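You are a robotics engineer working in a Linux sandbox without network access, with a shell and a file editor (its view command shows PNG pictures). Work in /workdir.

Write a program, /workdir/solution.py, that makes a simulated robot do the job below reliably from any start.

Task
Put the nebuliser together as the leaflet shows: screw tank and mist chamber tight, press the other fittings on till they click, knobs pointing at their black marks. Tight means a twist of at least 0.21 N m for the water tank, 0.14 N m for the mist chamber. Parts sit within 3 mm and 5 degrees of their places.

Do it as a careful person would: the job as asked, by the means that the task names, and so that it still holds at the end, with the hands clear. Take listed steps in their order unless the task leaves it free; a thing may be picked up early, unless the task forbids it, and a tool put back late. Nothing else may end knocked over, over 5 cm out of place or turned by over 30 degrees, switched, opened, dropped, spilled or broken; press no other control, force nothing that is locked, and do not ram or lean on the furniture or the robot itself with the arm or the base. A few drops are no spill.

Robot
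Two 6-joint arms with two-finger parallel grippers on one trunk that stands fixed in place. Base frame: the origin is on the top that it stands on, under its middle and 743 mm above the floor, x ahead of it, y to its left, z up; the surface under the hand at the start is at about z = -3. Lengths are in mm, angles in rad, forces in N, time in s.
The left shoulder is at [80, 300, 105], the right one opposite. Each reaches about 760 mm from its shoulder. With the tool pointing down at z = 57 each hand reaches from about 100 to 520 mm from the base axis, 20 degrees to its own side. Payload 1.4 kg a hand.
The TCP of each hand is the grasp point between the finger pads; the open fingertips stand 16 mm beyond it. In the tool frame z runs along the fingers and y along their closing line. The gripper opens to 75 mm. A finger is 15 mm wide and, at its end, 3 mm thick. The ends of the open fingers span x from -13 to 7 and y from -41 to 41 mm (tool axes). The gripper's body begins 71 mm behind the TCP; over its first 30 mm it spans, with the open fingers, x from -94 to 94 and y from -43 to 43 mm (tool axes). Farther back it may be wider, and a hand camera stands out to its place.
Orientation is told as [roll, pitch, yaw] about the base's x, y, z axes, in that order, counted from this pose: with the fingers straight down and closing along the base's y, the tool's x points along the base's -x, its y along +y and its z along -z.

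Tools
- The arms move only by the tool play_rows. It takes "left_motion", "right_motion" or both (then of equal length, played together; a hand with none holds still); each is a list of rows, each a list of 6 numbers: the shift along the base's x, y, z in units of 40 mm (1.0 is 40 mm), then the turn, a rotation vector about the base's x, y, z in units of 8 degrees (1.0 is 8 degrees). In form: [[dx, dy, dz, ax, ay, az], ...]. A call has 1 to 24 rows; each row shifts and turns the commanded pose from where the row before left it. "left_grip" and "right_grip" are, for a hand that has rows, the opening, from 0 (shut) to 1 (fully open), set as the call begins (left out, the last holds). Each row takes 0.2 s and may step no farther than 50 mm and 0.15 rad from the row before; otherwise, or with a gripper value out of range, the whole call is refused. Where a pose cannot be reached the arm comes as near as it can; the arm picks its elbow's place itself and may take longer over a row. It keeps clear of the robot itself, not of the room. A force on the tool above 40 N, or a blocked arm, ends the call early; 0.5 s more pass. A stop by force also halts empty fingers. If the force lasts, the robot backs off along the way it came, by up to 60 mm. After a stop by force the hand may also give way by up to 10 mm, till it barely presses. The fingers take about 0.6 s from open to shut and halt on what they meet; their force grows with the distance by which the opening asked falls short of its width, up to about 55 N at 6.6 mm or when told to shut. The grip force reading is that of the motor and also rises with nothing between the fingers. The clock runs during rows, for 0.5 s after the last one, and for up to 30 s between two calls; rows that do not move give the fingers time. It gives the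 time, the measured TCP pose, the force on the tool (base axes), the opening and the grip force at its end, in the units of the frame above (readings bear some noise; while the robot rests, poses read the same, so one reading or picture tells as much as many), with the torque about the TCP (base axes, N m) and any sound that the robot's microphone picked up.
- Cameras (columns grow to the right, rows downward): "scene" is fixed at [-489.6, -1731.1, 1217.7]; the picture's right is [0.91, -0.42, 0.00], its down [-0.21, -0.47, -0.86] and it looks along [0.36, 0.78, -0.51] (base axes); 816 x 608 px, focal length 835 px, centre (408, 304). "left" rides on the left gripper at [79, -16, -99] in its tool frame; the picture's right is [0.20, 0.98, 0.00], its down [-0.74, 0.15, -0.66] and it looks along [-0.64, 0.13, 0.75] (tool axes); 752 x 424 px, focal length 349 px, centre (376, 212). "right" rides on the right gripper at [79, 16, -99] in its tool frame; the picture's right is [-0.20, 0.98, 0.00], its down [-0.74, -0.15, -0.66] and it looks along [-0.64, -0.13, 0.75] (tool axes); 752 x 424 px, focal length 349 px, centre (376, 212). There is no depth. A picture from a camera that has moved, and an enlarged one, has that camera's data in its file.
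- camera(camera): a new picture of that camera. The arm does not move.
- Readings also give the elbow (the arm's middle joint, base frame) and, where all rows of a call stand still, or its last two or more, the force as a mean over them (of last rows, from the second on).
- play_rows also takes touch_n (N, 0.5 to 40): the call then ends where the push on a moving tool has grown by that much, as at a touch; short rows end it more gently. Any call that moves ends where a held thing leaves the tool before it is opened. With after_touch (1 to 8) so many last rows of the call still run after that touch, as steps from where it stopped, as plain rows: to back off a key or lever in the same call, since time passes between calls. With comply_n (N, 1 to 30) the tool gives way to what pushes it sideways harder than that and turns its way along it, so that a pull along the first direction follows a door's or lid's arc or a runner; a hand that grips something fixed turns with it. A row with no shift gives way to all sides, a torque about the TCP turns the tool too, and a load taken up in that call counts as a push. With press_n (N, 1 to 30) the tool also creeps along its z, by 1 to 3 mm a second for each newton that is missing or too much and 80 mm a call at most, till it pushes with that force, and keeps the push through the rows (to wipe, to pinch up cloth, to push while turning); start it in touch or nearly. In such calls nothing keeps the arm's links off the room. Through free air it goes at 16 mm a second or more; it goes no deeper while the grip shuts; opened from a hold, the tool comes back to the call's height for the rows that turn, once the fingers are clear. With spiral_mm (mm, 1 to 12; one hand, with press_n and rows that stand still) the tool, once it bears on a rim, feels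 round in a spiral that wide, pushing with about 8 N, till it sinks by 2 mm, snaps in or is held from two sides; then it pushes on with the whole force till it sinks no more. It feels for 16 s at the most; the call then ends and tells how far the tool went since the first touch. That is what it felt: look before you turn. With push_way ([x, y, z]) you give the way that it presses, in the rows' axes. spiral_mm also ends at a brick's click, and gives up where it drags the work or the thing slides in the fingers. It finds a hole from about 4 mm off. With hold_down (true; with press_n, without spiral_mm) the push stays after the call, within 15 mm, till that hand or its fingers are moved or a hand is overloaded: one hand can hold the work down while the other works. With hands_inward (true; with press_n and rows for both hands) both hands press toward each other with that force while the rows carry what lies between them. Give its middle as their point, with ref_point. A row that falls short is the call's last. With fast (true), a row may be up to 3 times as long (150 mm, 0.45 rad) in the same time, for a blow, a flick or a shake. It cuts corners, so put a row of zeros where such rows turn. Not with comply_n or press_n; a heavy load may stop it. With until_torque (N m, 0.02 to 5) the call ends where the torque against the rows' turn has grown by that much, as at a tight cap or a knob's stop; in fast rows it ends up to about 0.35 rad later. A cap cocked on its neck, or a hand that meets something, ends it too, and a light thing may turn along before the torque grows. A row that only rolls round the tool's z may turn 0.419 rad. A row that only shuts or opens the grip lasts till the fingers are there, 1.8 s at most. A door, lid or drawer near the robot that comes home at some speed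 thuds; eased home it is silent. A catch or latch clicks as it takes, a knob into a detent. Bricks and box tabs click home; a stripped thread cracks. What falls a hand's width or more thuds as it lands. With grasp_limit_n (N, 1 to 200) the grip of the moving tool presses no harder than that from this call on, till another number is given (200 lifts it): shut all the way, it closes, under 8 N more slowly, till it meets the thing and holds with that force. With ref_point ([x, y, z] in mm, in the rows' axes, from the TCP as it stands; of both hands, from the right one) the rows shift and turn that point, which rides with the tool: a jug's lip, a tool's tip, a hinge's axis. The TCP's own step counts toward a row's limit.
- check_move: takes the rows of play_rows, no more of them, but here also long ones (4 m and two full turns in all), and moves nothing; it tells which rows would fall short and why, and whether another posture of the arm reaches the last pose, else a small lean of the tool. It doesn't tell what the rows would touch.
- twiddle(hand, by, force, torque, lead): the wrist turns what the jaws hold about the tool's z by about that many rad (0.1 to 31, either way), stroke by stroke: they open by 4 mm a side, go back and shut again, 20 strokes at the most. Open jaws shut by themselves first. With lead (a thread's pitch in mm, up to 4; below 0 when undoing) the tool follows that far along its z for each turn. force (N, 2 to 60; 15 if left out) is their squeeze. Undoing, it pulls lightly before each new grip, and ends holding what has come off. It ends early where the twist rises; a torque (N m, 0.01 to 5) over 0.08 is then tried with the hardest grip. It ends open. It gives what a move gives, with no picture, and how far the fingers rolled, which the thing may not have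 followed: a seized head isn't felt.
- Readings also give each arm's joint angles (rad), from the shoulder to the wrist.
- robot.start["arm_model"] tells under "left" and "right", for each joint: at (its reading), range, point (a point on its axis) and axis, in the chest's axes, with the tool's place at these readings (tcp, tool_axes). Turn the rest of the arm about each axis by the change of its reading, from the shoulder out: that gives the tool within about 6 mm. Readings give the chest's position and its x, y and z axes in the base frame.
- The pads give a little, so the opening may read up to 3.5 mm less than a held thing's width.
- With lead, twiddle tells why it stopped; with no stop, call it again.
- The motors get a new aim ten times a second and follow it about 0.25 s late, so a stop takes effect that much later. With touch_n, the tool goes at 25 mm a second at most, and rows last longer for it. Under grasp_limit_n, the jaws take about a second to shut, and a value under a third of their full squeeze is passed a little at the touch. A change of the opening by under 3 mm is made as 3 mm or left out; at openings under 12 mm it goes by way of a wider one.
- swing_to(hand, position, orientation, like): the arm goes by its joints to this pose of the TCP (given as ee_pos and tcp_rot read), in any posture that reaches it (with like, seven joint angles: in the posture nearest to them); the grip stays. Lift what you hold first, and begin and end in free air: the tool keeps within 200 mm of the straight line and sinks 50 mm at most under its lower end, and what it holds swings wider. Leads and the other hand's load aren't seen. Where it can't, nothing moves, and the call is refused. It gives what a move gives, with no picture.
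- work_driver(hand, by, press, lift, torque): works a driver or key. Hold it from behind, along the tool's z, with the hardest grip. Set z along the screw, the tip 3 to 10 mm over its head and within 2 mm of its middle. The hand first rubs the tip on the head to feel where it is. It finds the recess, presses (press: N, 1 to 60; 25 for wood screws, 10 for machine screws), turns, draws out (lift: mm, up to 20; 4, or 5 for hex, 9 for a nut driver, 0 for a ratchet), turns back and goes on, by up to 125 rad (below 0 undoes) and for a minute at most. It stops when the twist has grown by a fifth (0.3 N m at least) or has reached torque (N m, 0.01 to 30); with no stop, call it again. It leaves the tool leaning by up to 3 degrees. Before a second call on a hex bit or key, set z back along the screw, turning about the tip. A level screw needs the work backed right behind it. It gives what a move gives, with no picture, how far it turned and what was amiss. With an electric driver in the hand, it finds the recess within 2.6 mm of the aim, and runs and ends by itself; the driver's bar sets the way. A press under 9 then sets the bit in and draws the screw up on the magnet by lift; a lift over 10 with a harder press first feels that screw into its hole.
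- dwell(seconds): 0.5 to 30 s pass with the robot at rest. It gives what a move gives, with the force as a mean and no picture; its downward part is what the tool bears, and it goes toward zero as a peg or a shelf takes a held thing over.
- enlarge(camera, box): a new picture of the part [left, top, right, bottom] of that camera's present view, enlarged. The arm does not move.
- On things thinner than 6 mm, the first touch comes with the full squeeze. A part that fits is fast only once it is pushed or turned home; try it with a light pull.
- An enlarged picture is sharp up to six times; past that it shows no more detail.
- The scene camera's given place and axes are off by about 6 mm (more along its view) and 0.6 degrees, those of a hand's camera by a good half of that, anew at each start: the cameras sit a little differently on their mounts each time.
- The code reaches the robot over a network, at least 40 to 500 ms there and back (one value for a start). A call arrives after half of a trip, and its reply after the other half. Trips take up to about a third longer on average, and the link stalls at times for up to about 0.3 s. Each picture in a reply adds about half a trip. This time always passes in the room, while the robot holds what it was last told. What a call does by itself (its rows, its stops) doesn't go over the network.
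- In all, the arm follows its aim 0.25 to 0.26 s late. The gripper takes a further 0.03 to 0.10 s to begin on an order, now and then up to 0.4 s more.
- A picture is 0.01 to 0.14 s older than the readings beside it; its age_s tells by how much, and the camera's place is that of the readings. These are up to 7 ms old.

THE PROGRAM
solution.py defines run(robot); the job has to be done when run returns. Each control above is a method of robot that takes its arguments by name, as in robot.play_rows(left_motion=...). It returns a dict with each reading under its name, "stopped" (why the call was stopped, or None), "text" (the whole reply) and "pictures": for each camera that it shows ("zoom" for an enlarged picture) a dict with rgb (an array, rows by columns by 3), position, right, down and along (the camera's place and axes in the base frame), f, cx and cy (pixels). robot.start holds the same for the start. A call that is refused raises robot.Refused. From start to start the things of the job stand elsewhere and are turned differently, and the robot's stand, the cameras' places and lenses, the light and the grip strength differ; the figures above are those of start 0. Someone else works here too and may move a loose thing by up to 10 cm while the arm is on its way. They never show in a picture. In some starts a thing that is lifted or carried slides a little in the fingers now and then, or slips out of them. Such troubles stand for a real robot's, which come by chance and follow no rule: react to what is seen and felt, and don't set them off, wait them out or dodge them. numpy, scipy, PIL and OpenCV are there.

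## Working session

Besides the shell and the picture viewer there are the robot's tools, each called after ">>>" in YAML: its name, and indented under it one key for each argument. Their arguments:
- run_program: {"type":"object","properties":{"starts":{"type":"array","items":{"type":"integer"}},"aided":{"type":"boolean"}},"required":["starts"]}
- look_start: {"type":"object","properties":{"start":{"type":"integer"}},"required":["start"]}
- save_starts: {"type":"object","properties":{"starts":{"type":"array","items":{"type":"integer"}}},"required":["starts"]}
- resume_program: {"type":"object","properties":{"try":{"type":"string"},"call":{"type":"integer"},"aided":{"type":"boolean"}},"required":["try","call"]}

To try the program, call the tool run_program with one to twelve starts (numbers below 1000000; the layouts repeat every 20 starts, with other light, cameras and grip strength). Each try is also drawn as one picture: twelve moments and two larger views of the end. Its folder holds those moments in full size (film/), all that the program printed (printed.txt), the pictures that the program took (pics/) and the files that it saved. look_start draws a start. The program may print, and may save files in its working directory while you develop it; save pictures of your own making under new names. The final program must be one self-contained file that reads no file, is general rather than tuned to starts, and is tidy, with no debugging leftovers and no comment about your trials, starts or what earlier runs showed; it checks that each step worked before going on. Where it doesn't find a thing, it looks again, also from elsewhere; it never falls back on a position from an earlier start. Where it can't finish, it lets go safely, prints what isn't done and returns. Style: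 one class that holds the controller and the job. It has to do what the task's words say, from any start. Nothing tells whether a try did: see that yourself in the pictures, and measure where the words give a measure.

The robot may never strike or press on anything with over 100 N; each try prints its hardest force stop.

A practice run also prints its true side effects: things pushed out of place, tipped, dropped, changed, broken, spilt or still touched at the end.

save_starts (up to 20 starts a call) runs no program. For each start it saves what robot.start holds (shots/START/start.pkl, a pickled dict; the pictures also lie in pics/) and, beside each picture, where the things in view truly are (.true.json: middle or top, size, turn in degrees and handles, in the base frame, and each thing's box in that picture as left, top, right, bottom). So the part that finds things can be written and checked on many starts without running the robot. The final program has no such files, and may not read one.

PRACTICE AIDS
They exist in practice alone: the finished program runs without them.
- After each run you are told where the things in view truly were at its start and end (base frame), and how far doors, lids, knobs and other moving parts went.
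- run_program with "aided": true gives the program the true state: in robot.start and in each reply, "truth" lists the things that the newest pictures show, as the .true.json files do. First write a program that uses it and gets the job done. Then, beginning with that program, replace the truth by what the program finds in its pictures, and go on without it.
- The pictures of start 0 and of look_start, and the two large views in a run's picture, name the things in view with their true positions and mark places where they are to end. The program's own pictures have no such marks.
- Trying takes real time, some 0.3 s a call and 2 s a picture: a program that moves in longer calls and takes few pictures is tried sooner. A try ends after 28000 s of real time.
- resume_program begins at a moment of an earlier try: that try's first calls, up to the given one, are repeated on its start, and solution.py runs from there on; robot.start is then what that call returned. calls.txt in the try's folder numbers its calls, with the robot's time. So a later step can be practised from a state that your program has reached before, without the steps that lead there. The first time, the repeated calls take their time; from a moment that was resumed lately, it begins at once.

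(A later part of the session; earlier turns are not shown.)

```bash
cd /workdir && cat src/d_arm.py src/e_parts.py src/f_belief.py
```

```text
# ---------------------------------------------------------------- arms

HANDS = ("left", "right")
JOINTS = [0, 1, 3, 4, 5, 6]
FULL_OPENING = 75.0
JOINT_NOISE = 0.001
STIFFNESS = np.array([80, 80, 80, 10, 10, 10]) * 1000.0  # N mm for each rad that a command lies ahead
STICKING = np.array([0.004, 0.012, 0.011, 0.012, 0.009, 0.007])  # about how far a joint trails its command
BACKLASH = np.array([0.002, 0, 0, 0, 0.0015, 0.0006])  # how far a link trails its motor
PLAY = np.array([0.001, 0.001, 0.001, 0.004, 0.002, 0.002])  # what stays unknown of that


def arm_from(start, hand):
    """An arm's kinematics and its camera's mount, as the robot tells them."""
    model = start["arm_model"][hand]
    chest = pose(start["chest position"], Rotation.from_matrix(np.array(start["chest axes"]).T).as_matrix())
    arm = SimpleNamespace(at=np.array(model["at"])[JOINTS], limits=np.array(model["range"])[JOINTS],
                          points=apply(chest, np.array(model["point"])[JOINTS]),
                          axes=unit_length(np.array(model["axis"])[JOINTS] @ chest[:3, :3].T))
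    arm.tool = chest @ pose(model["tcp"], Rotation.from_matrix(np.array(model["tool_axes"]).T).as_matrix())
    arm.limits[2, 0] = 0.5  # the elbow is never stretched out
    arm.twists = np.zeros((6, 4, 4))
    for twist, axis, point in zip(arm.twists, arm.axes, arm.points):
        twist[:3] = np.c_[np.cross(np.eye(3), axis), np.cross(point, axis)]
    arm.squares = arm.twists @ arm.twists
    arm.wrist = arm.points[5] + arm.axes[5] * ((arm.points[4] - arm.points[5]) @ arm.axes[5])
    arm.mount = inverse(arm.tool) @ develop(start["pictures"][hand]).told
    return arm


def hinge(arm, joint, angle):
    angle = np.asarray(angle)[..., None, None]
    return np.eye(4) + np.sin(angle) * arm.twists[joint] + (1 - np.cos(angle)) * arm.squares[joint]


def links(arm, joints):
    """How each link has moved from the model's posture, for one posture or many."""
    steps = hinge(arm, slice(None), joints - arm.at)
    for joint in range(1, 6):
        steps[..., joint, :, :] = steps[..., joint - 1, :, :] @ steps[..., joint, :, :]
    return steps


def forward(arm, joints):
    return links(arm, joints)[..., 5, :, :] @ arm.tool


def joint_lines(arm, joints):
    """A point on each joint's axis, the axes, and the tool's pose."""
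    moved = links(arm, joints)
    axes = (moved[..., :3, :3] @ arm.axes[:, :, None])[..., 0]
    points = (moved[..., :3, :3] @ arm.points[:, :, None])[..., 0] + moved[..., :3, 3]
    return points, axes, moved[..., 5, :, :] @ arm.tool


def strain(arm, joints, force):
    """How far the joints' commands must lie ahead for the tool to push with that force."""
    points, axes, tools = joint_lines(arm, joints)
    return (np.cross(axes, tools[..., None, :3, 3] - points) * force[..., None, :]).sum(-1) / STIFFNESS


def refined(arm, joints, tool, turn_noise):
    """Joint readings made to agree with a finer reading of the tool's pose."""
    points, axes, near = joint_lines(arm, joints)
    weights = np.repeat([JOINT_NOISE / 0.08, JOINT_NOISE / turn_noise], 3)
    slopes = np.c_[np.cross(axes, near[:3, 3] - points), axes] * weights
    miss = np.concatenate(steps_between(np.array([near, tool])), axis=None) * weights
    return joints + np.linalg.solve(slopes @ slopes.T + np.eye(6), slopes @ miss)


def angle_about(axis, start, end):
    return np.arctan2(np.cross(start, end) @ axis, (start * end).sum(-1) - (start @ axis) * (end @ axis))


def backward(arm, tools):
    """The joint angles for tool poses, NaN where the arm is too short."""
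    axes, points = arm.axes, arm.points
    rest = tools @ inverse(arm.tool)
    waist = angle_about(axes[0], arm.wrist - points[0], rest[..., :3, :] @ np.r_[arm.wrist, 1] - points[0])
    rest = hinge(arm, 0, -waist) @ rest
    across = np.cross(axes[1], rest[..., :3, :3] @ axes[5]) * np.sign(np.cross(axes[1], axes[5]) @ axes[4])
    pitch = angle_about(axes[1], axes[4], across)
    level = hinge(arm, 1, -pitch) @ rest
    swing = angle_about(axes[4], axes[5], level[..., :3, :3] @ axes[5])
    roll = angle_about(axes[5], axes[4], (hinge(arm, 4, -swing) @ level)[..., :3, :3] @ axes[4])
    reach = (rest @ hinge(arm, 5, -roll) @ hinge(arm, 4, -swing))[..., :3, :] @ np.r_[points[3], 1] - points[1]
    upper, fore = points[2] - points[1], points[3] - points[2]
    cosine = ((reach ** 2).sum(-1) - upper @ upper - fore @ fore) / (2 * norm(upper) * norm(fore))
    elbow = np.arccos(np.where(abs(cosine) <= 0.99, cosine, np.nan)) - angle_about(axes[1], upper, fore)
    shoulder = angle_about(axes[1], upper + hinge(arm, 1, elbow)[..., :3, :3] @ fore, reach)
    return arm.at + np.stack([waist, shoulder, elbow, pitch - shoulder - elbow, swing, roll], -1)


def leeway(arm, joints):
    """How much a posture has to spare; below zero where it isn't to be taken.

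    The joints must be within their ends, the hand off its own upper arm and its camera on the robot's side."""
    points, _, tools = joint_lines(arm, joints)
    shoulder = points[..., 1:2, :] - 14 * UP
    upper = points[..., 2:3, :] - shoulder
    hand = placed(tools, np.array([arm.mount[:3, 3], (0, 51, -51), (0, -51, -51), (-26, 0, 0)])) - shoulder
    share = np.clip((hand * upper).sum(-1) / (upper * upper).sum(-1), 0, 1)[..., None]
    apart = (norm(hand - share * upper, axis=-1) - [75, 65, 65, 105]).min(-1) / 200
    ends = np.minimum(joints - arm.limits[:, 0], arm.limits[:, 1] - joints).min(-1)
    return np.nan_to_num(np.min([ends, apart, 0.3 - tools[..., 0, 0]], axis=0), nan=-1.0)


def hand_balls(arm, opening):
    """Balls (x, y, z, radius in the tool's frame) that cover the fingers, the gripper and its camera."""
    balls = []
    for z in (15, 9, 2, -6, -15, -25, -36, -47, -58):
        back = np.interp(z, (-54, -46, -38, 16), (-95, -68, -53, -4))
        thick = np.interp(z, (-55, -10, 16), (26, 7.5, 3)) / 2
        for x in np.linspace(7 - thick / 2, back + thick / 2, 3 + int((7 - back) / 16)):
            balls += [(x, side * (opening / 2 + thick), z, thick) for side in (1, -1)]
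    balls += [(x, y, -78, 16) for x in (-5, -31, -57, -83) for y in (-33, -11, 11, 33)]
    balls += [(-44, 0, z, 32) for z in (-110, -140, -170)]
    camera = apply(arm.mount, [0, 0, -11])
    balls += [(*camera, 21)] + [(*(camera + share * ([-16, 0, -120] - camera)), 10) for share in (0.3, 0.5, 0.7)]
    return np.array(balls)


def bulk_distance(points, bulk):
    """Distance to the nearest of upright prisms (x, y, core x, core y, radius, bottom, top)."""
    bulk, points = np.asarray(bulk, float), points[..., None, :]
    over = abs(points[..., :2] - bulk[:, :2]) - bulk[:, 2:4]
    side = norm(np.maximum(over, 0), axis=-1) + np.minimum(over.max(-1), 0) - bulk[:, 4]
    end = np.maximum(bulk[:, 5] - points[..., 2], points[..., 2] - bulk[:, 6])
    return (np.hypot(np.maximum(side, 0), np.maximum(end, 0)) + np.minimum(np.maximum(side, end), 0)).min(-1)


def blend(start, end, count):
    """Poses on the straight way from one to another, without the first."""
    turn = turn_of(end[:3, :3] @ start[:3, :3].T)
    return np.array([pose(start[:3, 3] + share * (end[:3, 3] - start[:3, 3]), rot(share * turn) @ start[:3, :3])
                     for share in np.arange(1, count + 1) / count])


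def raised(frame, height):
    return pose(height * UP) @ frame


def placed(frames, points):
    """The points at each of many poses."""
    return points @ np.swapaxes(frames[..., :3, :3], -1, -2) + frames[..., None, :3, 3]


def separation(one, other):
    """How far two poses are apart, a turn counted at a lever of 40 mm."""
    return np.hypot(norm(one[:3, 3] - other[:3, 3]), 40 * norm(turn_of(one[:3, :3] @ other[:3, :3].T)))


def tool_axes(yaw, tilt):
    """Fingers that close level and lean by `tilt` from straight down toward `yaw`."""
    return rot_z(yaw) @ rot([0, -tilt, 0]) @ FINGERS_DOWN


def steps_between(tools):
    """The shifts and the rotation vectors that lead from each pose to the next."""
    return np.diff(tools[:, :3, 3], axis=0), turn_of(tools[1:, :3, :3] @ tools[:-1, :3, :3].transpose(0, 2, 1))


def between(postures, marks):
    """The postures at fractional indices."""
    return np.array([np.interp(marks, np.arange(len(postures)), column) for column in np.transpose(postures)]).T


def in_short_steps(arm, postures):
    """The postures, with more put in where a step is too long for a row."""
    shifts, turns = steps_between(forward(arm, postures))
    counts = 1 + np.maximum(norm(shifts, axis=1) / 44, norm(turns, axis=1) / 0.135).astype(int)
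    step, rank = spread(counts)
    return between(postures, np.r_[0, step + (rank + 1) / counts[step]])


def paced(arm, stops, pace):
    """Postures along the stops, the tool going about `pace` mm from each to the next and less at the ends."""
    path = between(stops, np.linspace(0, len(stops) - 1, 8 * len(stops) - 7))
    shifts, turns = steps_between(forward(arm, path))
    rows = np.r_[0, np.cumsum(np.maximum(norm(shifts, axis=1), 300 * norm(turns, axis=1)) / pace + 1e-9)]
    count = int(np.ceil(rows[-1] + min(rows[-1], 2)))
    speed = np.minimum(np.minimum(np.arange(count), np.arange(count)[::-1]) + 1, 3)
    return between(path, np.interp(np.r_[0, np.cumsum(speed)] * rows[-1] / speed.sum(), rows, np.arange(len(path))))


def other_hand(hand):
    return HANDS[hand == "left"]


# ---------------------------------------------------------------- the job's parts

FIRM = 50  # N of grip


def part(seat, way, mouth, width, hold, bulk, fit="click", keyed=False, twist=0.0, squeeze=FIRM):
    """seat: its place on the unit; way and mouth: how far above that it may first meet something, and where its
    close fit begins; width and hold: the breadth and height at which the fingers take it; bulk: the room it takes;
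    twist: the N m that count as tight. Lengths are for a unit 230 mm long; the true size is measured."""
    return SimpleNamespace(seat=np.array(seat, float), way=way, mouth=mouth, width=width, hold=hold, bulk=bulk, fit=fit,
                           keyed=keyed, twist=twist, squeeze=squeeze, height=max(prism[6] for prism in bulk),
                           radius=max(np.hypot(*prism[:2]) + np.hypot(*prism[2:4]) + prism[4] for prism in bulk))


def post(radius, bottom, top, x=0, y=0):
    return x, y, 0, 0, radius, bottom, top


PARTS = {  # in the leaflet's order
    "water tank": part((-64, 0, 50), 12, 12, 56, 17, [post(28, 0, 42)], "screw", twist=0.21),
    "dose cup": part((-64, 0, 66), 26, 7, 44.5, 29.5, [post(25.7, 0, 28), post(22.3, 0, 38)], "rest", squeeze=12),
    "mist baffle": part((-64, 0, 69), 35, 7, 12, 39, [post(15, 0, 33), post(6, 0, 54)], "rest"),
    "mist chamber": part((-64, 0, 82), 41, 11.5, 59.5, 7, [post(29.8, 0, 37), post(20, 0, 45), post(11, 0, 64)],
                         "screw", twist=0.14),
    "air filter": part((12, 30, 50), 14, 8, 28, 17, [post(14, 0, 28)], "rest", squeeze=6),
    "battery pack": part((76, 30, 50), 18, 17, 26, 26, [(0, 0, 22, 10, 3, 0, 50)], keyed=True),
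    "filter cover": part((12, 30, 50), 28, 12, 44, 10, [post(22, 0, 32)]),
    "timer knob": part((12, -34, 50.3), 11, 10, 28, 3, [post(14, 0, 18)], keyed=True),
    "mist knob": part((76, -34, 50.3), 11, 10, 28, 3, [post(14, 0, 18)], keyed=True),
    "pleated tube": part((-64, 0, 132), 14, 13, 29.4, 13, [post(14.7, 0, 31), post(11, 0, 45)]),
    "mouthpiece": part((-64, 0, 164), 13, 12, 29.4, 6, [post(14.7, 0, 32.5), (0, -20, 11, 14, 2, 15, 32)],
                       keyed=True),
}
UNIT_BULK = [(0, 0, 93, 46, 22, 0, 50), post(33, 0, 62, -64), post(18, 0, 64, 12, 30), (76, 30, 28, 16, 1, 0, 68),
             post(4, 0, 62, 12, -34), post(4, 0, 62, 76, -34)]
TRUNK = [post(45, 0, 600)]
TRAY_FLOOR, TRAY_RIM = 3.9, 17
TIP = 17.4  # from the TCP down to the tips of leaning fingers
YAWS, TILTS = np.radians(np.arange(0, 360, 7.5)), np.radians(np.arange(5, 51, 5))
GRASP_AXES = np.array([[pose(axes=tool_axes(yaw, tilt)) for tilt in TILTS] for yaw in YAWS])
LOOSE_HEIGHT = 72  # nothing that lies about is taller
LOOKOUTS = [(300, 50, 0), (330, 300, 0), (300, 250, -1.2), (300, 450, 0), (220, 180, -0.6), (420, 200, 0.5),
            (260, 450, 0.8), (200, 0, 0), (190, 330, -1.4)]  # where the left hand looks (x, y) and how it is turned
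FINGERS = ("finger+", "finger-")
GAZE = np.array([0, -0.2, 0.98])  # the direction in which a hand's camera sees past the fingers

# Doubts about a pose: shifts along x, y and z, then turns about them (for the unit: x, y and its turn).
STANDING = [5, 5, 0.7, 0.004, 0.004, 0.1]
GRASPED = [1.5, 1.5, 1, 0.04, 0.04, 0.04]
SLID = [3, 3, 4, 0.1, 0.1, 0.1]
FITTED = [0.4, 0.4, 1.5, 0.01, 0.01, 0.05]
UNIT_TOUCHED, UNIT_PUSHED = [0.7, 0.7, 0.008], [6, 6, 0.06]


class Setback(Exception):
    """A step didn't work."""


class Assembler:
    """Keeps a Kalman estimate of the arms' errors and the things' places, and does the job with it."""

    def __init__(self, robot):
        self.robot = robot
        self.reading = robot.start
        self.arms = {hand: arm_from(robot.start, hand) for hand in HANDS}
        self.motors = {hand: self.read_motors(hand) for hand in HANDS}
        self.command = dict(self.motors)
        self.band = {hand: np.array([-STICKING, STICKING]) for hand in HANDS}  # the leads at which the joints move
        self.slack = {hand: np.zeros(6) for hand in HANDS}
        self.scene_camera = develop(robot.start["pictures"]["scene"]).told
        self.anchors = {}  # thing: (what carries it, its pose on that)
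        self.spots = []  # places where a part has stood, so that another can be put down there
        self.heard = ""
        doubts = {"size": [0.05], "table": [6], "unit": [5, 5, 0.05], "scene": [6, 6, 12] + [0.01] * 3}
        for hand in HANDS:
            doubts.update({(hand, "zero"): [0.025, 0.025, 0.025, 0.03, 0.03, 0.045],
                           (hand, "sag"): [1e-5, 0.004, 0.004, 0.015, 0.015, 1e-5],
                           (hand, "play"): PLAY,
                           (hand, "base"): [6, 6, 3, 0.012, 0.012, 0.002],
                           (hand, "mount"): [3, 3, 6, 0.005, 0.005, 0.005]})
        doubts.update({name: [1] * 6 for name in PARTS})
        ends = np.cumsum([len(doubt) for doubt in doubts.values()])
        self.slots = {key: np.arange(end - len(doubts[key]), end) for key, end in zip(doubts, ends)}
        self.state = np.zeros(ends[-1])
        self.covariance = np.diag(np.concatenate(list(doubts.values())) ** 2)

    def call(self, control, **arguments):
        try:
            reply = getattr(self.robot, control)(**arguments)
        except self.robot.Refused as refusal:
            raise Setback(f"{control} was refused ({refusal})")
        self.heard += "".join(line for line in reply["text"].splitlines() if line.startswith("heard"))
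        return reply

    # ------------------------------------------------------------ what is believed

    @property
    def size(self):
        return 1 + self.state[0]

    @property
    def table(self):
        return self.state[1]

    def read_motors(self, hand):
        axes = Rotation.from_euler("xyz", self.reading[hand + "_tcp_rot"]).as_matrix() @ FINGERS_DOWN
        joints = np.array(self.reading[hand + "_joint angles"])[JOINTS]
        return refined(self.arms[hand], joints, pose(self.reading[hand + "_ee_pos"], axes), JOINT_NOISE)

    def joints(self, hand):
        return self.motors[hand] + self.slack[hand]

    def opening(self, hand):
        return self.reading[hand + "_gripper_width"]

    def footing(self, hand, state):
        """How the arm's base stands against where it is told to."""
        base = self.arms[hand].points[0]
        return pose(base) @ nudge(state[self.slots[hand, "base"]]) @ pose(-base)

    def joint_errors(self, hand, joints, state):
        points, axes, tool = joint_lines(self.arms[hand], joints)
        lever = (tool[..., :3, :] @ [-44, 0, -120, 1])[..., None, :] - points
        weight = (axes[..., 1] * lever[..., 0] - axes[..., 0] * lever[..., 1]) / 100
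        zero, sag, play = (state[self.slots[hand, key]] for key in ("zero", "sag", "play"))
        return zero + sag * weight + play

    def tool(self, hand, joints=None, state=None):
        """Where the tool truly is at these joint readings."""
        joints = self.joints(hand) if joints is None else joints
        state = self.state if state is None else state
        return self.footing(hand, state) @ forward(self.arms[hand], joints + self.joint_errors(hand, joints, state))

    def posture(self, hand, tools):
        """The joint readings at which the tool truly has these poses."""
        true = backward(self.arms[hand], inverse(self.footing(hand, self.state)) @ tools)
        return true - self.joint_errors(hand, true - self.joint_errors(hand, true, self.state), self.state)

    def frame(self, name, state=None):
        """The pose of the table, a hand, the unit or a part."""
        state = self.state if state is None else state
        if name == "table":
            return pose(state[1] * UP)
        if name in HANDS:
            return self.tool(name, state=state)
        carrier, anchor = self.anchors[name]
        error = state[self.slots[name]]
        return self.frame(carrier, state) @ anchor @ nudge([*error[:2], 0, 0, 0, error[2]] if name == "unit" else error)

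    def seat(self, name):
        return self.frame("unit") @ pose(self.size * PARTS[name].seat)

    def carried_by(self, carrier):
        return [name for name in PARTS if name in self.anchors and self.anchors[name][0] == carrier]

    def forget(self, key, doubt):
        slot = self.slots[key]
        self.state[slot] = self.covariance[slot] = self.covariance[:, slot] = 0
        self.doubt(key, doubt)

    def doubt(self, key, doubt):
        slot = self.slots[key]
        if key in PARTS and not PARTS[key].keyed:
            doubt = [*doubt[:5], 1e-4]
        self.covariance[slot, slot] += np.square(doubt)

    def believe(self, name, carrier, frame, doubt):
        """From now on the thing is taken to ride with the carrier, about at this pose."""
        self.anchors[name] = (carrier, inverse(self.frame(carrier)) @ frame)
        self.forget(name, doubt)

    # ------------------------------------------------------------ seeing

    def viewpoint(self, camera, state=None):
        state = self.state if state is None else state
        if camera == "scene":
            return self.scene_camera @ nudge(state[self.slots["scene"]])
        return self.tool(camera, state=state) @ self.arms[camera].mount @ nudge(state[self.slots[camera, "mount"]])

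    def picture(self, camera, points=None):
        """A new view, enlarged round the given points of the room."""
        if points is None:
            shot = self.call("camera", camera=camera)["pictures"][camera]
        else:
            whole = self.robot.start["pictures"][camera]
            extent = np.array(whole["rgb"].shape[1::-1])
            seen = apply(inverse(self.viewpoint(camera)), points)
            pixels = np.clip(extent / 2 + whole["f"] * seen[:, :2] / np.maximum(seen[:, 2:], 20), 0, extent)
            half = max((np.ptp(pixels, axis=0) / extent).max(), 1 / 6) * extent / 2
            middle = np.clip((pixels.min(0) + pixels.max(0)) / 2, half, extent - half)
            box = [int(round(value)) for value in (*(middle - half), *(middle + half))]
            shot = self.call("enlarge", camera=camera, box=box)["pictures"]["zoom"]
        view = develop(shot)
        view.camera = camera
        if camera in HANDS:
            arm = self.arms[camera]
            self.motors[camera] = refined(arm, self.motors[camera], view.told @ inverse(arm.mount), JOINT_NOISE / 5)
        return view

    def squash(self, name):
        """How the fingers have flattened a soft part."""
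        hand, anchor = self.anchors[name]
        if hand not in HANDS or PARTS[name].squeeze == FIRM:
            return pose()
        loss = max(1 - (self.opening(hand) + 0.4) / (PARTS[name].width * self.size), 0)
        return pose(axes=np.eye(3) - min(loss, 0.5) * np.outer(anchor[1, :3], anchor[1, :3]))

    def in_view(self, camera, names, state):
        """The things' poses in the camera's frame, with their size."""
        eye = inverse(self.viewpoint(camera, state))
        frames = []
        for name in names:
            if isinstance(name, tuple):
                hand, piece = name
                side = {"finger+": 0.5, "finger-": -0.5, "palm": 0}[piece]
                frames.append(eye @ self.tool(hand, state=state) @ pose([0, side * self.opening(hand), 0]))
            else:
                frames.append(eye @ self.frame(name, state) @ self.squash(name) * ([1 + state[0]] * 3 + [1]))
        return np.array(frames)

    def scenery(self, camera):
        """Everything known that may show, or hide something, in that camera's view."""
        hands = HANDS if camera == "scene" else [camera]
        return list(self.anchors) + [(hand, piece) for hand in hands for piece in (*FINGERS, "palm")]

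    def match(self, view, names):
        """Fits the things' edges to the view. Gives how well they fit (0 to 1) and the estimate that follows."""
        camera = view.camera
        keys = ["size", "table", "unit"] + [name for name in names if name in PARTS]
        hands = {camera} | {self.anchors[name][0] for name in names if name in PARTS}
        keys += [key for key in self.slots if key == camera or (isinstance(key, tuple) and key[0] in hands)]
        active = np.concatenate([self.slots[key] for key in keys])
        root = np.linalg.cholesky(self.covariance[np.ix_(active, active)] + 1e-12 * np.eye(len(active)))
        gain = np.linalg.solve(root, self.covariance[active]).T
        start = self.in_view(camera, names, self.state)
        slopes = np.array([self.in_view(camera, names, self.state + 1e-4 * column) - start for column in gain.T]) / 1e-4
        modes, strength = np.linalg.svd((slopes * [50, 50, 50, 1]).reshape(len(active), -1), full_matrices=False)[:2]
        modes = modes[:, strength > 0.005]
        gain, slopes = gain @ modes, np.tensordot(modes.T, slopes, 1)
        everything = names + [name for name in self.scenery(camera) if name not in names]
        meshes = [SHAPES[name[1] if isinstance(name, tuple) else name] for name in everything]

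        def edges_at(guess, level, gap):
            frames = self.in_view(camera, everything, self.state + gain @ guess)
            return visible_edges(level, meshes, frames, range(len(names)), gap)

        quality, guess, certainty, edges = fit_edges(view, edges_at, slopes)
        learnt = gain @ (np.eye(len(guess)) - np.linalg.inv(certainty)) @ gain.T
        return SimpleNamespace(quality=quality * (norm(guess) < 7), state=self.state + gain @ guess, covariance=self.covariance - learnt,
                               surprise=norm(guess), edges=edges)

    def fit(self, view, names, shift=None):
        """Learns from the view where the things are. False if they aren't about where they were believed.

        `shift` tells how far the first of them may have gone unnoticed."""
        match = self.match(view, names)
        if shift is not None:
            known = self.covariance.copy()
            self.doubt(names[0], shift)
            shifted, self.covariance = self.match(view, names), known
            if shifted.quality > match.quality + 0.03:
                match = shifted
        if match.quality < GOOD_FIT:
            return False
        self.state, self.covariance = match.state, match.covariance
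        return True

    def close_up(self, hand, name, margin):
        """A view of a part, enlarged to that many mm round it."""
        radius, top = PARTS[name].radius * self.size + margin, PARTS[name].height * self.size
        points = [(radius * np.cos(angle), radius * np.sin(angle), z)
                  for angle in np.arange(8) * np.pi / 4 for z in (-margin, top + margin / 2)]
        return self.picture(hand, apply(self.frame(name), points))

    def assembly(self):
        return ["unit"] + self.carried_by("unit")
```

```bash
cd /workdir && cat src/g_motion.py src/h_find.py
```

```text
    # ------------------------------------------------------------ moving

    def take_over(self, hand):
        """Commands the pose that the arm has, so that later rows count from a known one."""
        self.command[hand] = self.motors[hand]
        tool = forward(self.arms[hand], self.command[hand])
        angles = Rotation.from_matrix(tool[:3, :3] @ FINGERS_DOWN).as_euler("xyz")
        with suppress(Setback):
            self.reading = self.call("swing_to", hand=hand, position=tool[:3, 3].tolist(), orientation=angles.tolist(),
                                     like=self.reading[hand + "_joint angles"])
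        self.motors[hand] = self.read_motors(hand)

    def play(self, hand, commands, opening=None, **options):
        """Commands the postures, one a row. False if the robot stopped on the way."""
        arm = self.arms[hand]
        if np.isnan(commands).any():
            raise Setback("a place is out of reach")
        if opening is not None:
            options[hand + "_grip"] = float(np.clip(opening / FULL_OPENING, 0, 1))
        commands = in_short_steps(arm, np.vstack([self.command[hand], commands]))
        for first in range(0, len(commands) - 1, 24):
            some = commands[first:first + 25]
            shifts, turns = steps_between(forward(arm, some))
            options[hand + "_motion"] = np.c_[shifts / 40, np.degrees(turns) / 8].tolist()
            self.reading = self.call("play_rows", **options)
            self.command[hand], self.motors[hand] = some[-1], self.read_motors(hand)
            if self.reading["stopped"] or "out of reach" in self.reading["text"]:
                self.take_over(hand)
                return False
        return True

    def drive(self, hand, path, pace=30, opening=None, press=None, **options):
        """Leads the arm through the postures, commanding ahead of them by what its friction holds back.

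        In touch with something, `press` is the force with which the tool bears down meanwhile."""
        arm, band = self.arms[hand], self.band[hand]
        if np.isnan(path).any():
            raise Setback("a place is out of reach")
        path = paced(arm, np.vstack([self.joints(hand), path]), pace)
        wake = path.copy()
        for row in range(1, len(path)):
            wake[row] = np.clip(wake[row - 1], path[row] - 0.006, path[row] + 0.006)
        heading = np.sign(path - wake) * np.clip(abs(path - wake) / 0.0012 - 0.5, 0, 1)
        commands = path + band.mean(0) + heading * (np.ptp(band, axis=0) / 2 + BACKLASH)
        commands += strain(arm, path, -(press or 0) * UP) - (1 - abs(heading)) * self.slack[hand]
        done = self.play(hand, np.vstack([commands[1:], commands[-1]]), opening, **options)
        after, far = self.motors[hand], np.ptp(path, axis=0) > 0.015
        self.slack[hand] = np.clip(np.where(far, wake[-1] - path[-1], path[0] - after), -BACKLASH, BACKLASH)
        if done and press is None and pace < 20:
            telling = (path[-1] - wake[-1]) * [[-1], [1]] > STICKING / 3
            band += 0.6 * telling * np.clip(self.command[hand] - after - band, -STICKING / 2, STICKING / 2)
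        self.shake(hand, np.ptp(path, axis=0).max())
        return done

    def move(self, hand, path, pace=30, **options):
        if not self.drive(hand, path, pace, **options):
            raise Setback(f"the {hand} arm was stopped ({self.reading['stopped'] or 'out of reach'})")

    def shake(self, hand, angle):
        """What was known of the joints' play fades as they move."""
        slot, kept = self.slots[hand, "play"], 0.9 * np.exp(-angle / 0.4)
        self.state[slot] *= kept
        self.covariance[slot] *= kept
        self.covariance[:, slot] *= kept
        self.doubt((hand, "play"), PLAY * np.sqrt(1 - kept ** 2))

    def slide(self, hand, tool, pace=12, **options):
        """Moves the tool straight to a pose."""
        self.move(hand, self.posture(hand, blend(self.tool(hand), tool, 8)), pace, **options)

    def settle(self, hand, tool, within=0.7):
        """Brings the tool close to a pose. A short run-up, always from the same side, gets past the friction."""
        goal, above = self.posture(hand, np.array([tool, raised(tool, 4)]))
        run_up = np.where(above - goal < -0.001, -1, 1) * np.maximum(abs(above - goal), 0.8 * STICKING + BACKLASH)
        for _ in range(4):
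            if separation(self.tool(hand), tool) < within:
                break
            self.move(hand, [goal + run_up], 3)
            self.move(hand, [goal], 1.2)

    def grip(self, hand, opening, squeeze=200):
        self.play(hand, np.tile(self.command[hand], (4 if opening else 8, 1)), opening, grasp_limit_n=squeeze)

    def distances(self, points, without=()):
        """How far points are from the robot's trunk and the things that stand on the table."""
        nearest = np.minimum(bulk_distance(points, TRUNK), 60)
        for name, (carrier, _) in self.anchors.items():
            if name not in without and carrier not in HANDS:
                local = apply(inverse(self.frame(name)), points) / self.size
                near = norm(local, axis=-1) < (200 if name == "unit" else 110)
                bulk = UNIT_BULK if name == "unit" else PARTS[name].bulk
                nearest[near] = np.minimum(nearest[near], self.size * bulk_distance(local[near], bulk))
        return nearest

    def headroom(self, hand, tools, opening):
        """How far the hand and what it holds are, at each tool pose, from all that may stand about."""
        balls = hand_balls(self.arms[hand], opening)
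        for name in self.carried_by(hand):
            points = apply(inverse(self.tool(hand)) @ self.frame(name), SHAPES[name].points[::7] * self.size)
            balls = np.vstack([balls, np.c_[points, np.ones(len(points))]])
        points = placed(tools, balls[:, :3])
        return (np.minimum(self.distances(points), points[..., 2] - self.table - LOOSE_HEIGHT) - balls[:, 3]).min(1)

    def travel(self, hand, tool, opening=None):
        """Takes the hand to a pose by a way that leads over everything, the arm drawn in while it swings."""
        arm, other, start = self.arms[hand], other_hand(hand), self.tool(hand)
        if norm(blend(start, tool, 6)[:, :2, 3] - self.tool(other)[:2, 3], axis=1).min() < 330:
            self.park(other)
        best = (-np.inf, None)
        for lift in (0, 25, 50, 80, 120, 170):
            level = max(start[2, 3], tool[2, 3]) + lift - 25
            up, down = (self.posture(hand, blend(end, raised(end, max(level - end[2, 3], 0) * bool(lift)), 2))
                        for end in (start, tool))
            middle = self.tool(hand, (up[-1] + down[-1]) / 2)
            reach = (middle[:3, 3] - arm.points[0]) * [1, 1, 0]
            if abs(up[-1, 0] - down[-1, 0]) > 0.3:
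                middle[:3, 3] += reach * (np.clip(norm(reach), 230, 340) / norm(reach) - 1)
            stops = np.array([self.joints(hand), *up, self.posture(hand, middle), *down[::-1], self.posture(hand, tool)])
            stops = np.clip(stops[~np.isnan(stops).any(1)], *(arm.limits.T + [[0.03], [-0.03]]))
            path = paced(arm, stops, 25)
            tools = self.tool(hand, path)
            room = self.headroom(hand, tools, max(self.opening(hand), opening or 0))
            gone, left = (norm(tools[:, :2, 3] - end[:2, 3], axis=1) for end in (start, tool))
            lack = (room - np.minimum(18, np.minimum(room[0] + gone / 2, room[-1] + left / 2) - 3)).min()
            lack = min(lack, 200 * leeway(arm, path[1:]).min())
            if lack > best[0]:
                best = (lack, stops[1:])
            if lack >= 0:
                break
        self.move(hand, best[1], opening=opening)

    def park(self, hand):
        base = self.arms[hand].points[0]
        tool = pose([*base[:2], self.table + 200], rot_z(np.sign(base[1]) * 0.9)) @ pose([240, 0, 0], tool_axes(0, 0.4))
        if separation(self.tool(hand), tool) > 25:
            self.travel(hand, tool)

    def outlook(self, hand, target, distance, yaw=0.0, tilt=0.2):
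        """A pose within reach from which the hand's camera sees the target clear of the fingers."""
        arm = self.arms[hand]
        bearing = np.arctan2(*(target - arm.points[0])[1::-1])
        choices = np.array(list(product(distance * np.linspace(0.7, 1.7, 11), np.arange(-0.2, 1, 0.1), np.arange(-6, 7) / 4)))
        tools = np.array([pose(target, tool_axes(bearing + turn, lean)) @ pose(-apply(arm.mount, far * GAZE))
                          for far, lean, turn in choices])
        cost = norm((choices - [distance, tilt, yaw]) / [distance, 1, 3], axis=1)
        cost += 10 * (self.headroom(hand, tools, FULL_OPENING) < 20) + 100 * (leeway(arm, self.posture(hand, tools)) < 0.06)
        cost += 5 * (np.minimum(tools[:, 0, 3], (tools @ arm.mount)[:, 0, 3]) < arm.points[1, 0] + 30)
        return tools[cost.argmin()]

    # ------------------------------------------------------------ finding things

    def detect(self, view, name):
        raise NotImplementedError

    def search(self, names):
        """Looks over the table from one place after another till the things are found."""
        for x, y, yaw in LOOKOUTS:
            for hand, side in zip(HANDS, (1, -1)):
                if all(name in self.anchors for name in names):
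                    return
                self.travel(hand, self.outlook(hand, np.array([x, side * y, self.table]), 330, side * yaw, 0), FULL_OPENING)
                view = self.picture(hand)
                for name in names:
                    if name not in self.anchors:
                        self.detect(view, name)
        missing = [name for name in names if name not in self.anchors]
        if missing:
            raise Setback("not found: " + ", ".join(missing))

    def locate(self, name):
        """Looks at where a thing was last, and searches for it if it is gone."""
        for _ in range(3):
            self.search([name])
            place = apply(self.frame(name), 20 * UP)
            hand = HANDS[int(place[1] < 0)]
            for yaw in (0, -np.sign(place[1]) * 0.8):
                self.travel(hand, self.outlook(hand, place, 280 if name == "unit" else 220, yaw), FULL_OPENING)
                if name == "unit" and self.fit(self.picture(hand), self.assembly(), UNIT_PUSHED):
                    return
                if name != "unit" and self.fit(self.close_up(hand, name, 35), [name], STANDING):
                    return
            del self.anchors[name]
            self.detect(self.picture(hand), name)
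        raise Setback(f"the {name} can't be made out")

    def survey(self):
        """Finds everything, and learns the arms' errors from seeing the fingers and the unit from several sides."""
        self.search(["unit"])
        for hand in HANDS:
            for distance, yaw, tilt in ((260, 0, 0.35), (230, 0.7, 0.2), (230, -0.7, 0.5)):
                self.travel(hand, self.outlook(hand, apply(self.frame("unit"), 50 * UP), distance, yaw, tilt))
                view = self.picture(hand)
                self.fit(view, [(hand, finger) for finger in FINGERS])
                self.fit(view, ["unit"])
        self.search(list(PARTS))
```

```bash
cd /workdir && cat src/i_job.py
```

```text
    # ------------------------------------------------------------ choosing grasps

    def grasps(self, name):
        """Tool poses in the part's frame, by yaw and tilt, and its width at each yaw (0 where it can't be held)."""
        part = PARTS[name]
        widths = np.full(len(YAWS), part.width * self.size)
        if name == "battery pack":
            widths = self.size * np.select([abs(np.sin(YAWS)) < 0.01, abs(np.cos(YAWS)) < 0.01], [26, 50])
        if name == "mouthpiece":
            widths *= abs(np.cos(YAWS)) < 0.15
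        return raised(GRASP_AXES, part.hold * self.size + TIP), widths

    def withdrawn(self, name, tools):
        """Grasping poses drawn back till the fingertips are above the part."""
        depth = (PARTS[name].height - PARTS[name].hold) * self.size + 8
        result = tools.copy()
        result[..., :3, 3] += depth * tools[..., :3, 2] / tools[..., 2:3, 2]
        return result

    def room(self, hand, name, tools, opening):
        """How far the hand at work on a part is, at each tool pose, from everything else."""
        balls = hand_balls(self.arms[hand], min(opening, FULL_OPENING))
        points = placed(tools, balls[:, :3])
        over_rim = np.where(balls[:, 2] < -30, points[..., 2] - self.table - TRAY_RIM, np.inf)
        return (np.minimum(self.distances(points, [name]), over_rim) - balls[:, 3] + 8 * (balls[:, 2] > 5)).min(-1)

    def awkwardness(self, name, frame, gap, lift):
        """For each hand and grasp on the part at this pose: how cramped the arm and the opened fingers are."""
        grasps, widths = self.grasps(name)
        tools = frame @ grasps
        stages, costs = np.array([tools, self.withdrawn(name, tools), raised(tools, lift)]), []
        for hand in HANDS:
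            joints = self.posture(hand, stages)
            spare, room = leeway(self.arms[hand], joints).min(0), np.zeros(tools.shape[:2])
            for width in np.unique(widths[widths > 0]):
                some = (spare > 0.04) & (widths == width)[:, None]
                room[some] = self.room(hand, name, stages[:, some], width + gap).min(0)
            cost = (4 / np.maximum(room, 0.1)) ** 2 + (0.08 / np.maximum(spare, 0.01)) ** 2
            cost += ((TILTS - 0.3) / 0.5) ** 2 + (joints[0, ..., 5] / 2) ** 2
            costs.append(np.where((room > 1) & (spare > 0.04), cost, np.inf))
        return np.array(costs)

    def leg(self, name, take, put, goal):
        """The easiest way to carry a part to a pose, given the awkwardness at both ends."""
        grasps, widths = self.grasps(name)
        same_grasp = np.where(np.eye(len(YAWS)) + (not PARTS[name].keyed), 0, np.inf)[..., None]
        total = take[:, :, None] + put[:, None] + same_grasp
        hand, first, second, tilt = np.unravel_index(total.argmin(), total.shape)
        return SimpleNamespace(cost=total.min(), hand=HANDS[hand], grasp=grasps[first, tilt], width=widths[first],
                               goal=goal, spin=pose(axes=rot_z(YAWS[second] - YAWS[first])))

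    def free_places(self, name):
        """Poses at which the part can be put down."""
        return [pose(spot, rot_z(yaw)) for spot in self.spots for yaw in YAWS[::4]
                if self.distances(spot[None] + 10 * UP, [name])[0] > PARTS[name].radius * self.size + 3]

    def plan(self, name):
        """The next leg of a part's way: to its seat (no goal), or to where it can be taken anew."""
        take = self.awkwardness(name, self.frame(name), 20, 50)
        put = self.awkwardness(name, self.seat(name), 10, PARTS[name].way * self.size + 15)
        legs = [self.leg(name, take, put, None)]
        if legs[0].cost > 4:
            for place in self.free_places(name):
                there = self.awkwardness(name, place, 20, 50)
                legs.append(self.leg(name, take, there, place))
                legs[-1].cost += 3 + 1.5 * self.leg(name, there, put, None).cost
        best = min(legs, key=lambda leg: leg.cost)
        if best.cost == np.inf:
            raise Setback(f"no hand can bring the {name} to its place")
        return best

    # ------------------------------------------------------------ carrying

    def tool_for(self, hand, name, frame):
        """The tool's pose that brings the held part to that pose."""
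        return frame @ inverse(self.frame(name)) @ self.tool(hand)

    def off_seat(self, name):
        return inverse(self.seat(name)) @ self.frame(name)

    def engaged(self, name):
        """Whether the part has entered its seat."""
        x, y, z = self.off_seat(name)[:3, 3]
        return np.hypot(x, y) < 8 and z < PARTS[name].mouth * self.size - 3.5

    def close_on(self, hand, name, width):
        self.grip(hand, 0, PARTS[name].squeeze)
        if not width - 9 < self.opening(hand) < width + 3:
            self.let_go(hand, name, width + 20)
            raise Setback(f"the fingers missed the {name}")

    def grasp(self, name, leg):
        hand = leg.hand
        self.travel(hand, self.withdrawn(name, self.frame(name) @ leg.grasp), leg.width + 20)
        if not self.fit(self.close_up(hand, name, 15), [name], STANDING):
            raise Setback(f"the {name} isn't where it was")
        tool = self.frame(name) @ leg.grasp
        self.settle(hand, self.withdrawn(name, tool), 4)
        self.slide(hand, tool)
        self.settle(hand, tool, 1.2)
        self.close_on(hand, name, leg.width)
        self.believe(name, hand, self.frame(name), GRASPED)

    def look_at_load(self, hand, name, view):
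        if not self.fit(view, [name], SLID):
            raise Setback(f"the {name} doesn't sit in the fingers as it did")

    def let_go(self, hand, name, opening):
        self.drive(hand, [self.joints(hand)], press=0)
        self.grip(hand, opening)
        if self.opening(hand) < min(opening, FULL_OPENING) - 5:
            self.grip(hand, max(self.opening(hand) - 4, 1))  # fingers that are spread against something would drag it
        self.slide(hand, self.withdrawn(name, self.tool(hand)))

    def put_down(self, hand, name, place):
        self.travel(hand, self.tool_for(hand, name, raised(place, 25)))
        self.fit(self.close_up(hand, name, 15), [name], SLID)
        self.slide(hand, self.tool_for(hand, name, raised(place, -1)), 6, press=3)
        self.believe(name, "table", place, STANDING)
        self.let_go(hand, name, self.opening(hand) + 20)

    def line_up(self, hand, name, offset):
        """Brings the held part just over its seat, by sight of both."""
        for turn in range(5):
            view = self.close_up(hand, name, 30) if turn else self.picture(hand)
            self.look_at_load(hand, name, view)
            if not self.fit(view, self.assembly(), None if turn else UNIT_PUSHED):
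                raise Setback("the unit isn't where it was")
            goal = raised(self.seat(name) @ offset, PARTS[name].way * self.size + 4)
            if turn and separation(self.frame(name), raised(goal, self.frame(name)[2, 3] - goal[2, 3])) < 0.6 + 0.2 * turn:
                return
            self.settle(hand, self.tool_for(hand, name, goal))

    # ------------------------------------------------------------ fastening

    def bear_down(self, hand, line, force):
        """Pushes straight down with the tool near the upright through `line`, jiggling so that nothing binds."""
        arm, place = self.arms[hand], self.tool(hand)[:3, 3]
        joints = self.posture(hand, pose(place + (line[:3, 3] - place) * [0.4, 0.4, 0], line[:3, :3])) - self.slack[hand]
        sideways = 3 * np.array([(0, 0), (1, 0), (0, 1), (-1, 0), (0, -1), (0.5, 0), (0, 0), (0, 0)])
        return self.play(hand, joints + strain(arm, joints, np.c_[sideways, np.full(len(sideways), -force)]))

    def insert(self, hand, name, spin):
        """Brings the held part into the mouth of its seat; where it lands on the rim, it is lined up anew."""
        part = PARTS[name]

        def over_seat(height, aside=(0, 0)):
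            return self.tool_for(hand, name, self.seat(name) @ pose([*aside, height * self.size]) @ spin)

        self.travel(hand, over_seat(part.way + 15))
        for aside in ((0, 0), (0, 0), (0, 1.5), (0, -1.5), (1.5, 0), (-1.5, 0)):
            self.line_up(hand, name, pose([*aside, 0]) @ spin)
            self.slide(hand, over_seat(part.mouth - 6, aside), 3, press=2)
            self.note('down', hand, name, 2)
            for force in (5, 9):
                if not self.engaged(name):
                    self.bear_down(hand, over_seat(0, aside), force)
                    self.note('in', hand, name, force)
            if self.engaged(name):
                return
            self.slide(hand, over_seat(part.way + 10))
        raise Setback(f"the {name} doesn't go in")

    def press_home(self, hand, name, line):
        """Presses harder and harder. True if the part clicked."""
        for force in (8, 14, 19, 24, 28, 32):
            if "snap" in self.heard or "click" in self.heard or not self.bear_down(hand, line, force):
                break
            self.note('press', hand, name, force)
        return "snap" in self.heard or "click" in self.heard

    def fasten(self, hand, name, spin):
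        """Brings a part that has entered its seat home. True if it is fast as far as can be felt and heard."""
        line = self.tool_for(hand, name, self.seat(name) @ spin)
        if PARTS[name].fit == "click":
            return self.press_home(hand, name, line)
        if self.off_seat(name)[2, 3] > 3:
            self.bear_down(hand, line, 5)
        return PARTS[name].fit == "rest" or self.screw(hand, name)

    def screw(self, hand, name):
        """Turns the held part clockwise about its own axis, stroke by stroke. True once it is tight."""
        arm, width = self.arms[hand], PARTS[name].width * self.size
        axis, first, thread = pose(self.seat(name)[:3, 3] * [1, 1, 0]), self.tool(hand), self.off_seat(name)[2, 3]
        turned_by, easy = 0.0, False

        def arc(angles):
            level = raised(first, -min(0.55 * turned_by, thread))
            return np.array([axis @ pose(axes=rot_z(angle)) @ inverse(axis) @ level for angle in angles])

        def angle_now():
            return turn_of(self.tool(hand)[:3, :3] @ first[:3, :3].T)[2]

        def sweep(angle, pace, **options):
            return self.drive(hand, self.posture(hand, arc(np.linspace(angle_now(), angle, 24)[1:])), pace, **options)

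        angles = np.linspace(-2.5, 2.5, 51)
        cramped = self.room(hand, name, arc(angles), width + 12) < 4
        blocked = angles[cramped | (leeway(arm, self.posture(hand, arc(angles))) < 0.08)]
        low, high = blocked[blocked < -0.15].max(initial=-2.5) + 0.1, blocked[blocked > 0.15].min(initial=2.5) - 0.1
        while turned_by < 18:
            if angle_now() < low + 0.1:
                self.drive(hand, [self.joints(hand)], press=0)
                self.grip(hand, width + 12)
                sweep(high if easy else min(high, low + 1.0), 30)
                self.settle(hand, arc([angle_now()])[0], 1.2)
                self.close_on(hand, name, width)
                easy = False
            before = angle_now()
            if easy:
                done = sweep(max(low, before - 0.62), 9, press=5, until_torque=0.15)
            else:
                done = sweep(before - 0.08, 9, press=5)  # the soft wrist gives 0.8 N m at most for so short a turn
            gained, twist = before - angle_now(), self.reading[hand + "_torque"][2]
            turned_by += max(gained, 0.02)
            self.note('turn %.3f %s' % (gained, easy), hand, name, np.degrees(turned_by))
            if done and gained < 0.018 and twist > PARTS[name].twist + 0.25:
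                return True
            easy = done and twist < 0.22
        return False

    def attempt(self, name):
        """Takes the part one leg on its way. True if it is then fitted."""
        part = PARTS[name]
        self.locate(name)
        leg, entered = self.plan(name), self.engaged(name)
        hand, self.heard = leg.hand, ""
        self.grasp(name, leg)
        if entered:
            leg.spin = pose(axes=rot_z(0 if part.keyed else turn_of(self.off_seat(name)[:3, :3])[2]))
        else:
            self.slide(hand, raised(self.tool(hand), 40))
            self.look_at_load(hand, name, self.close_up(hand, name, 15))
            if leg.goal is not None:
                self.put_down(hand, name, leg.goal @ leg.spin)
                return False
            self.insert(hand, name, leg.spin)
        fast = self.fasten(hand, name, leg.spin)
        self.believe(name, "unit", self.seat(name), FITTED)
        self.doubt("unit", UNIT_TOUCHED)
        self.let_go(hand, name, leg.width + 10)
        view = self.close_up(hand, name, 30)
        self.fit(view, [other for other in self.assembly() if other != name], UNIT_PUSHED)
        seen = self.fit(view, [name], SLID)
        return fast and seen and norm(self.off_seat(name)[:3, 3]) < 3

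    def free_hands(self):
        """Puts down what is still held and lifts both hands clear."""
        for hand in HANDS:
            self.drive(hand, [self.joints(hand)], press=0)
            for name in self.carried_by(hand):
                if self.opening(hand) < 2.5:
                    del self.anchors[name]
                    continue
                places = self.free_places(name)
                tools = self.tool_for(hand, name, np.array(places))
                spare = np.minimum(leeway(self.arms[hand], self.posture(hand, np.array([tools, raised(tools, 30)]))).min(0),
                                   self.room(hand, name, tools, self.opening(hand) + 20) / 50)
                self.put_down(hand, name, places[spare.argmax()])

    def fit_part(self, name):
        for _ in range(7):
            try:
                if self.attempt(name):
                    return
            except Setback as setback:
                print(f"{name}: {setback}; trying again")
                self.free_hands()
                self.locate("unit")
        raise Setback(f"the {name} can't be fitted")

    def assemble(self):
        to_do = list(PARTS)
        try:
            for hand in HANDS:
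                self.take_over(hand)
            self.survey()
            while to_do:
                self.fit_part(to_do[0])
                to_do.pop(0)
        except Setback as setback:
            print(f"Stopped: {setback}. Not fitted: {', '.join(to_do)}.")
        self.free_hands()
        for hand in HANDS:
            self.park(hand)


def run(robot):
    Assembler(robot).assemble()
```

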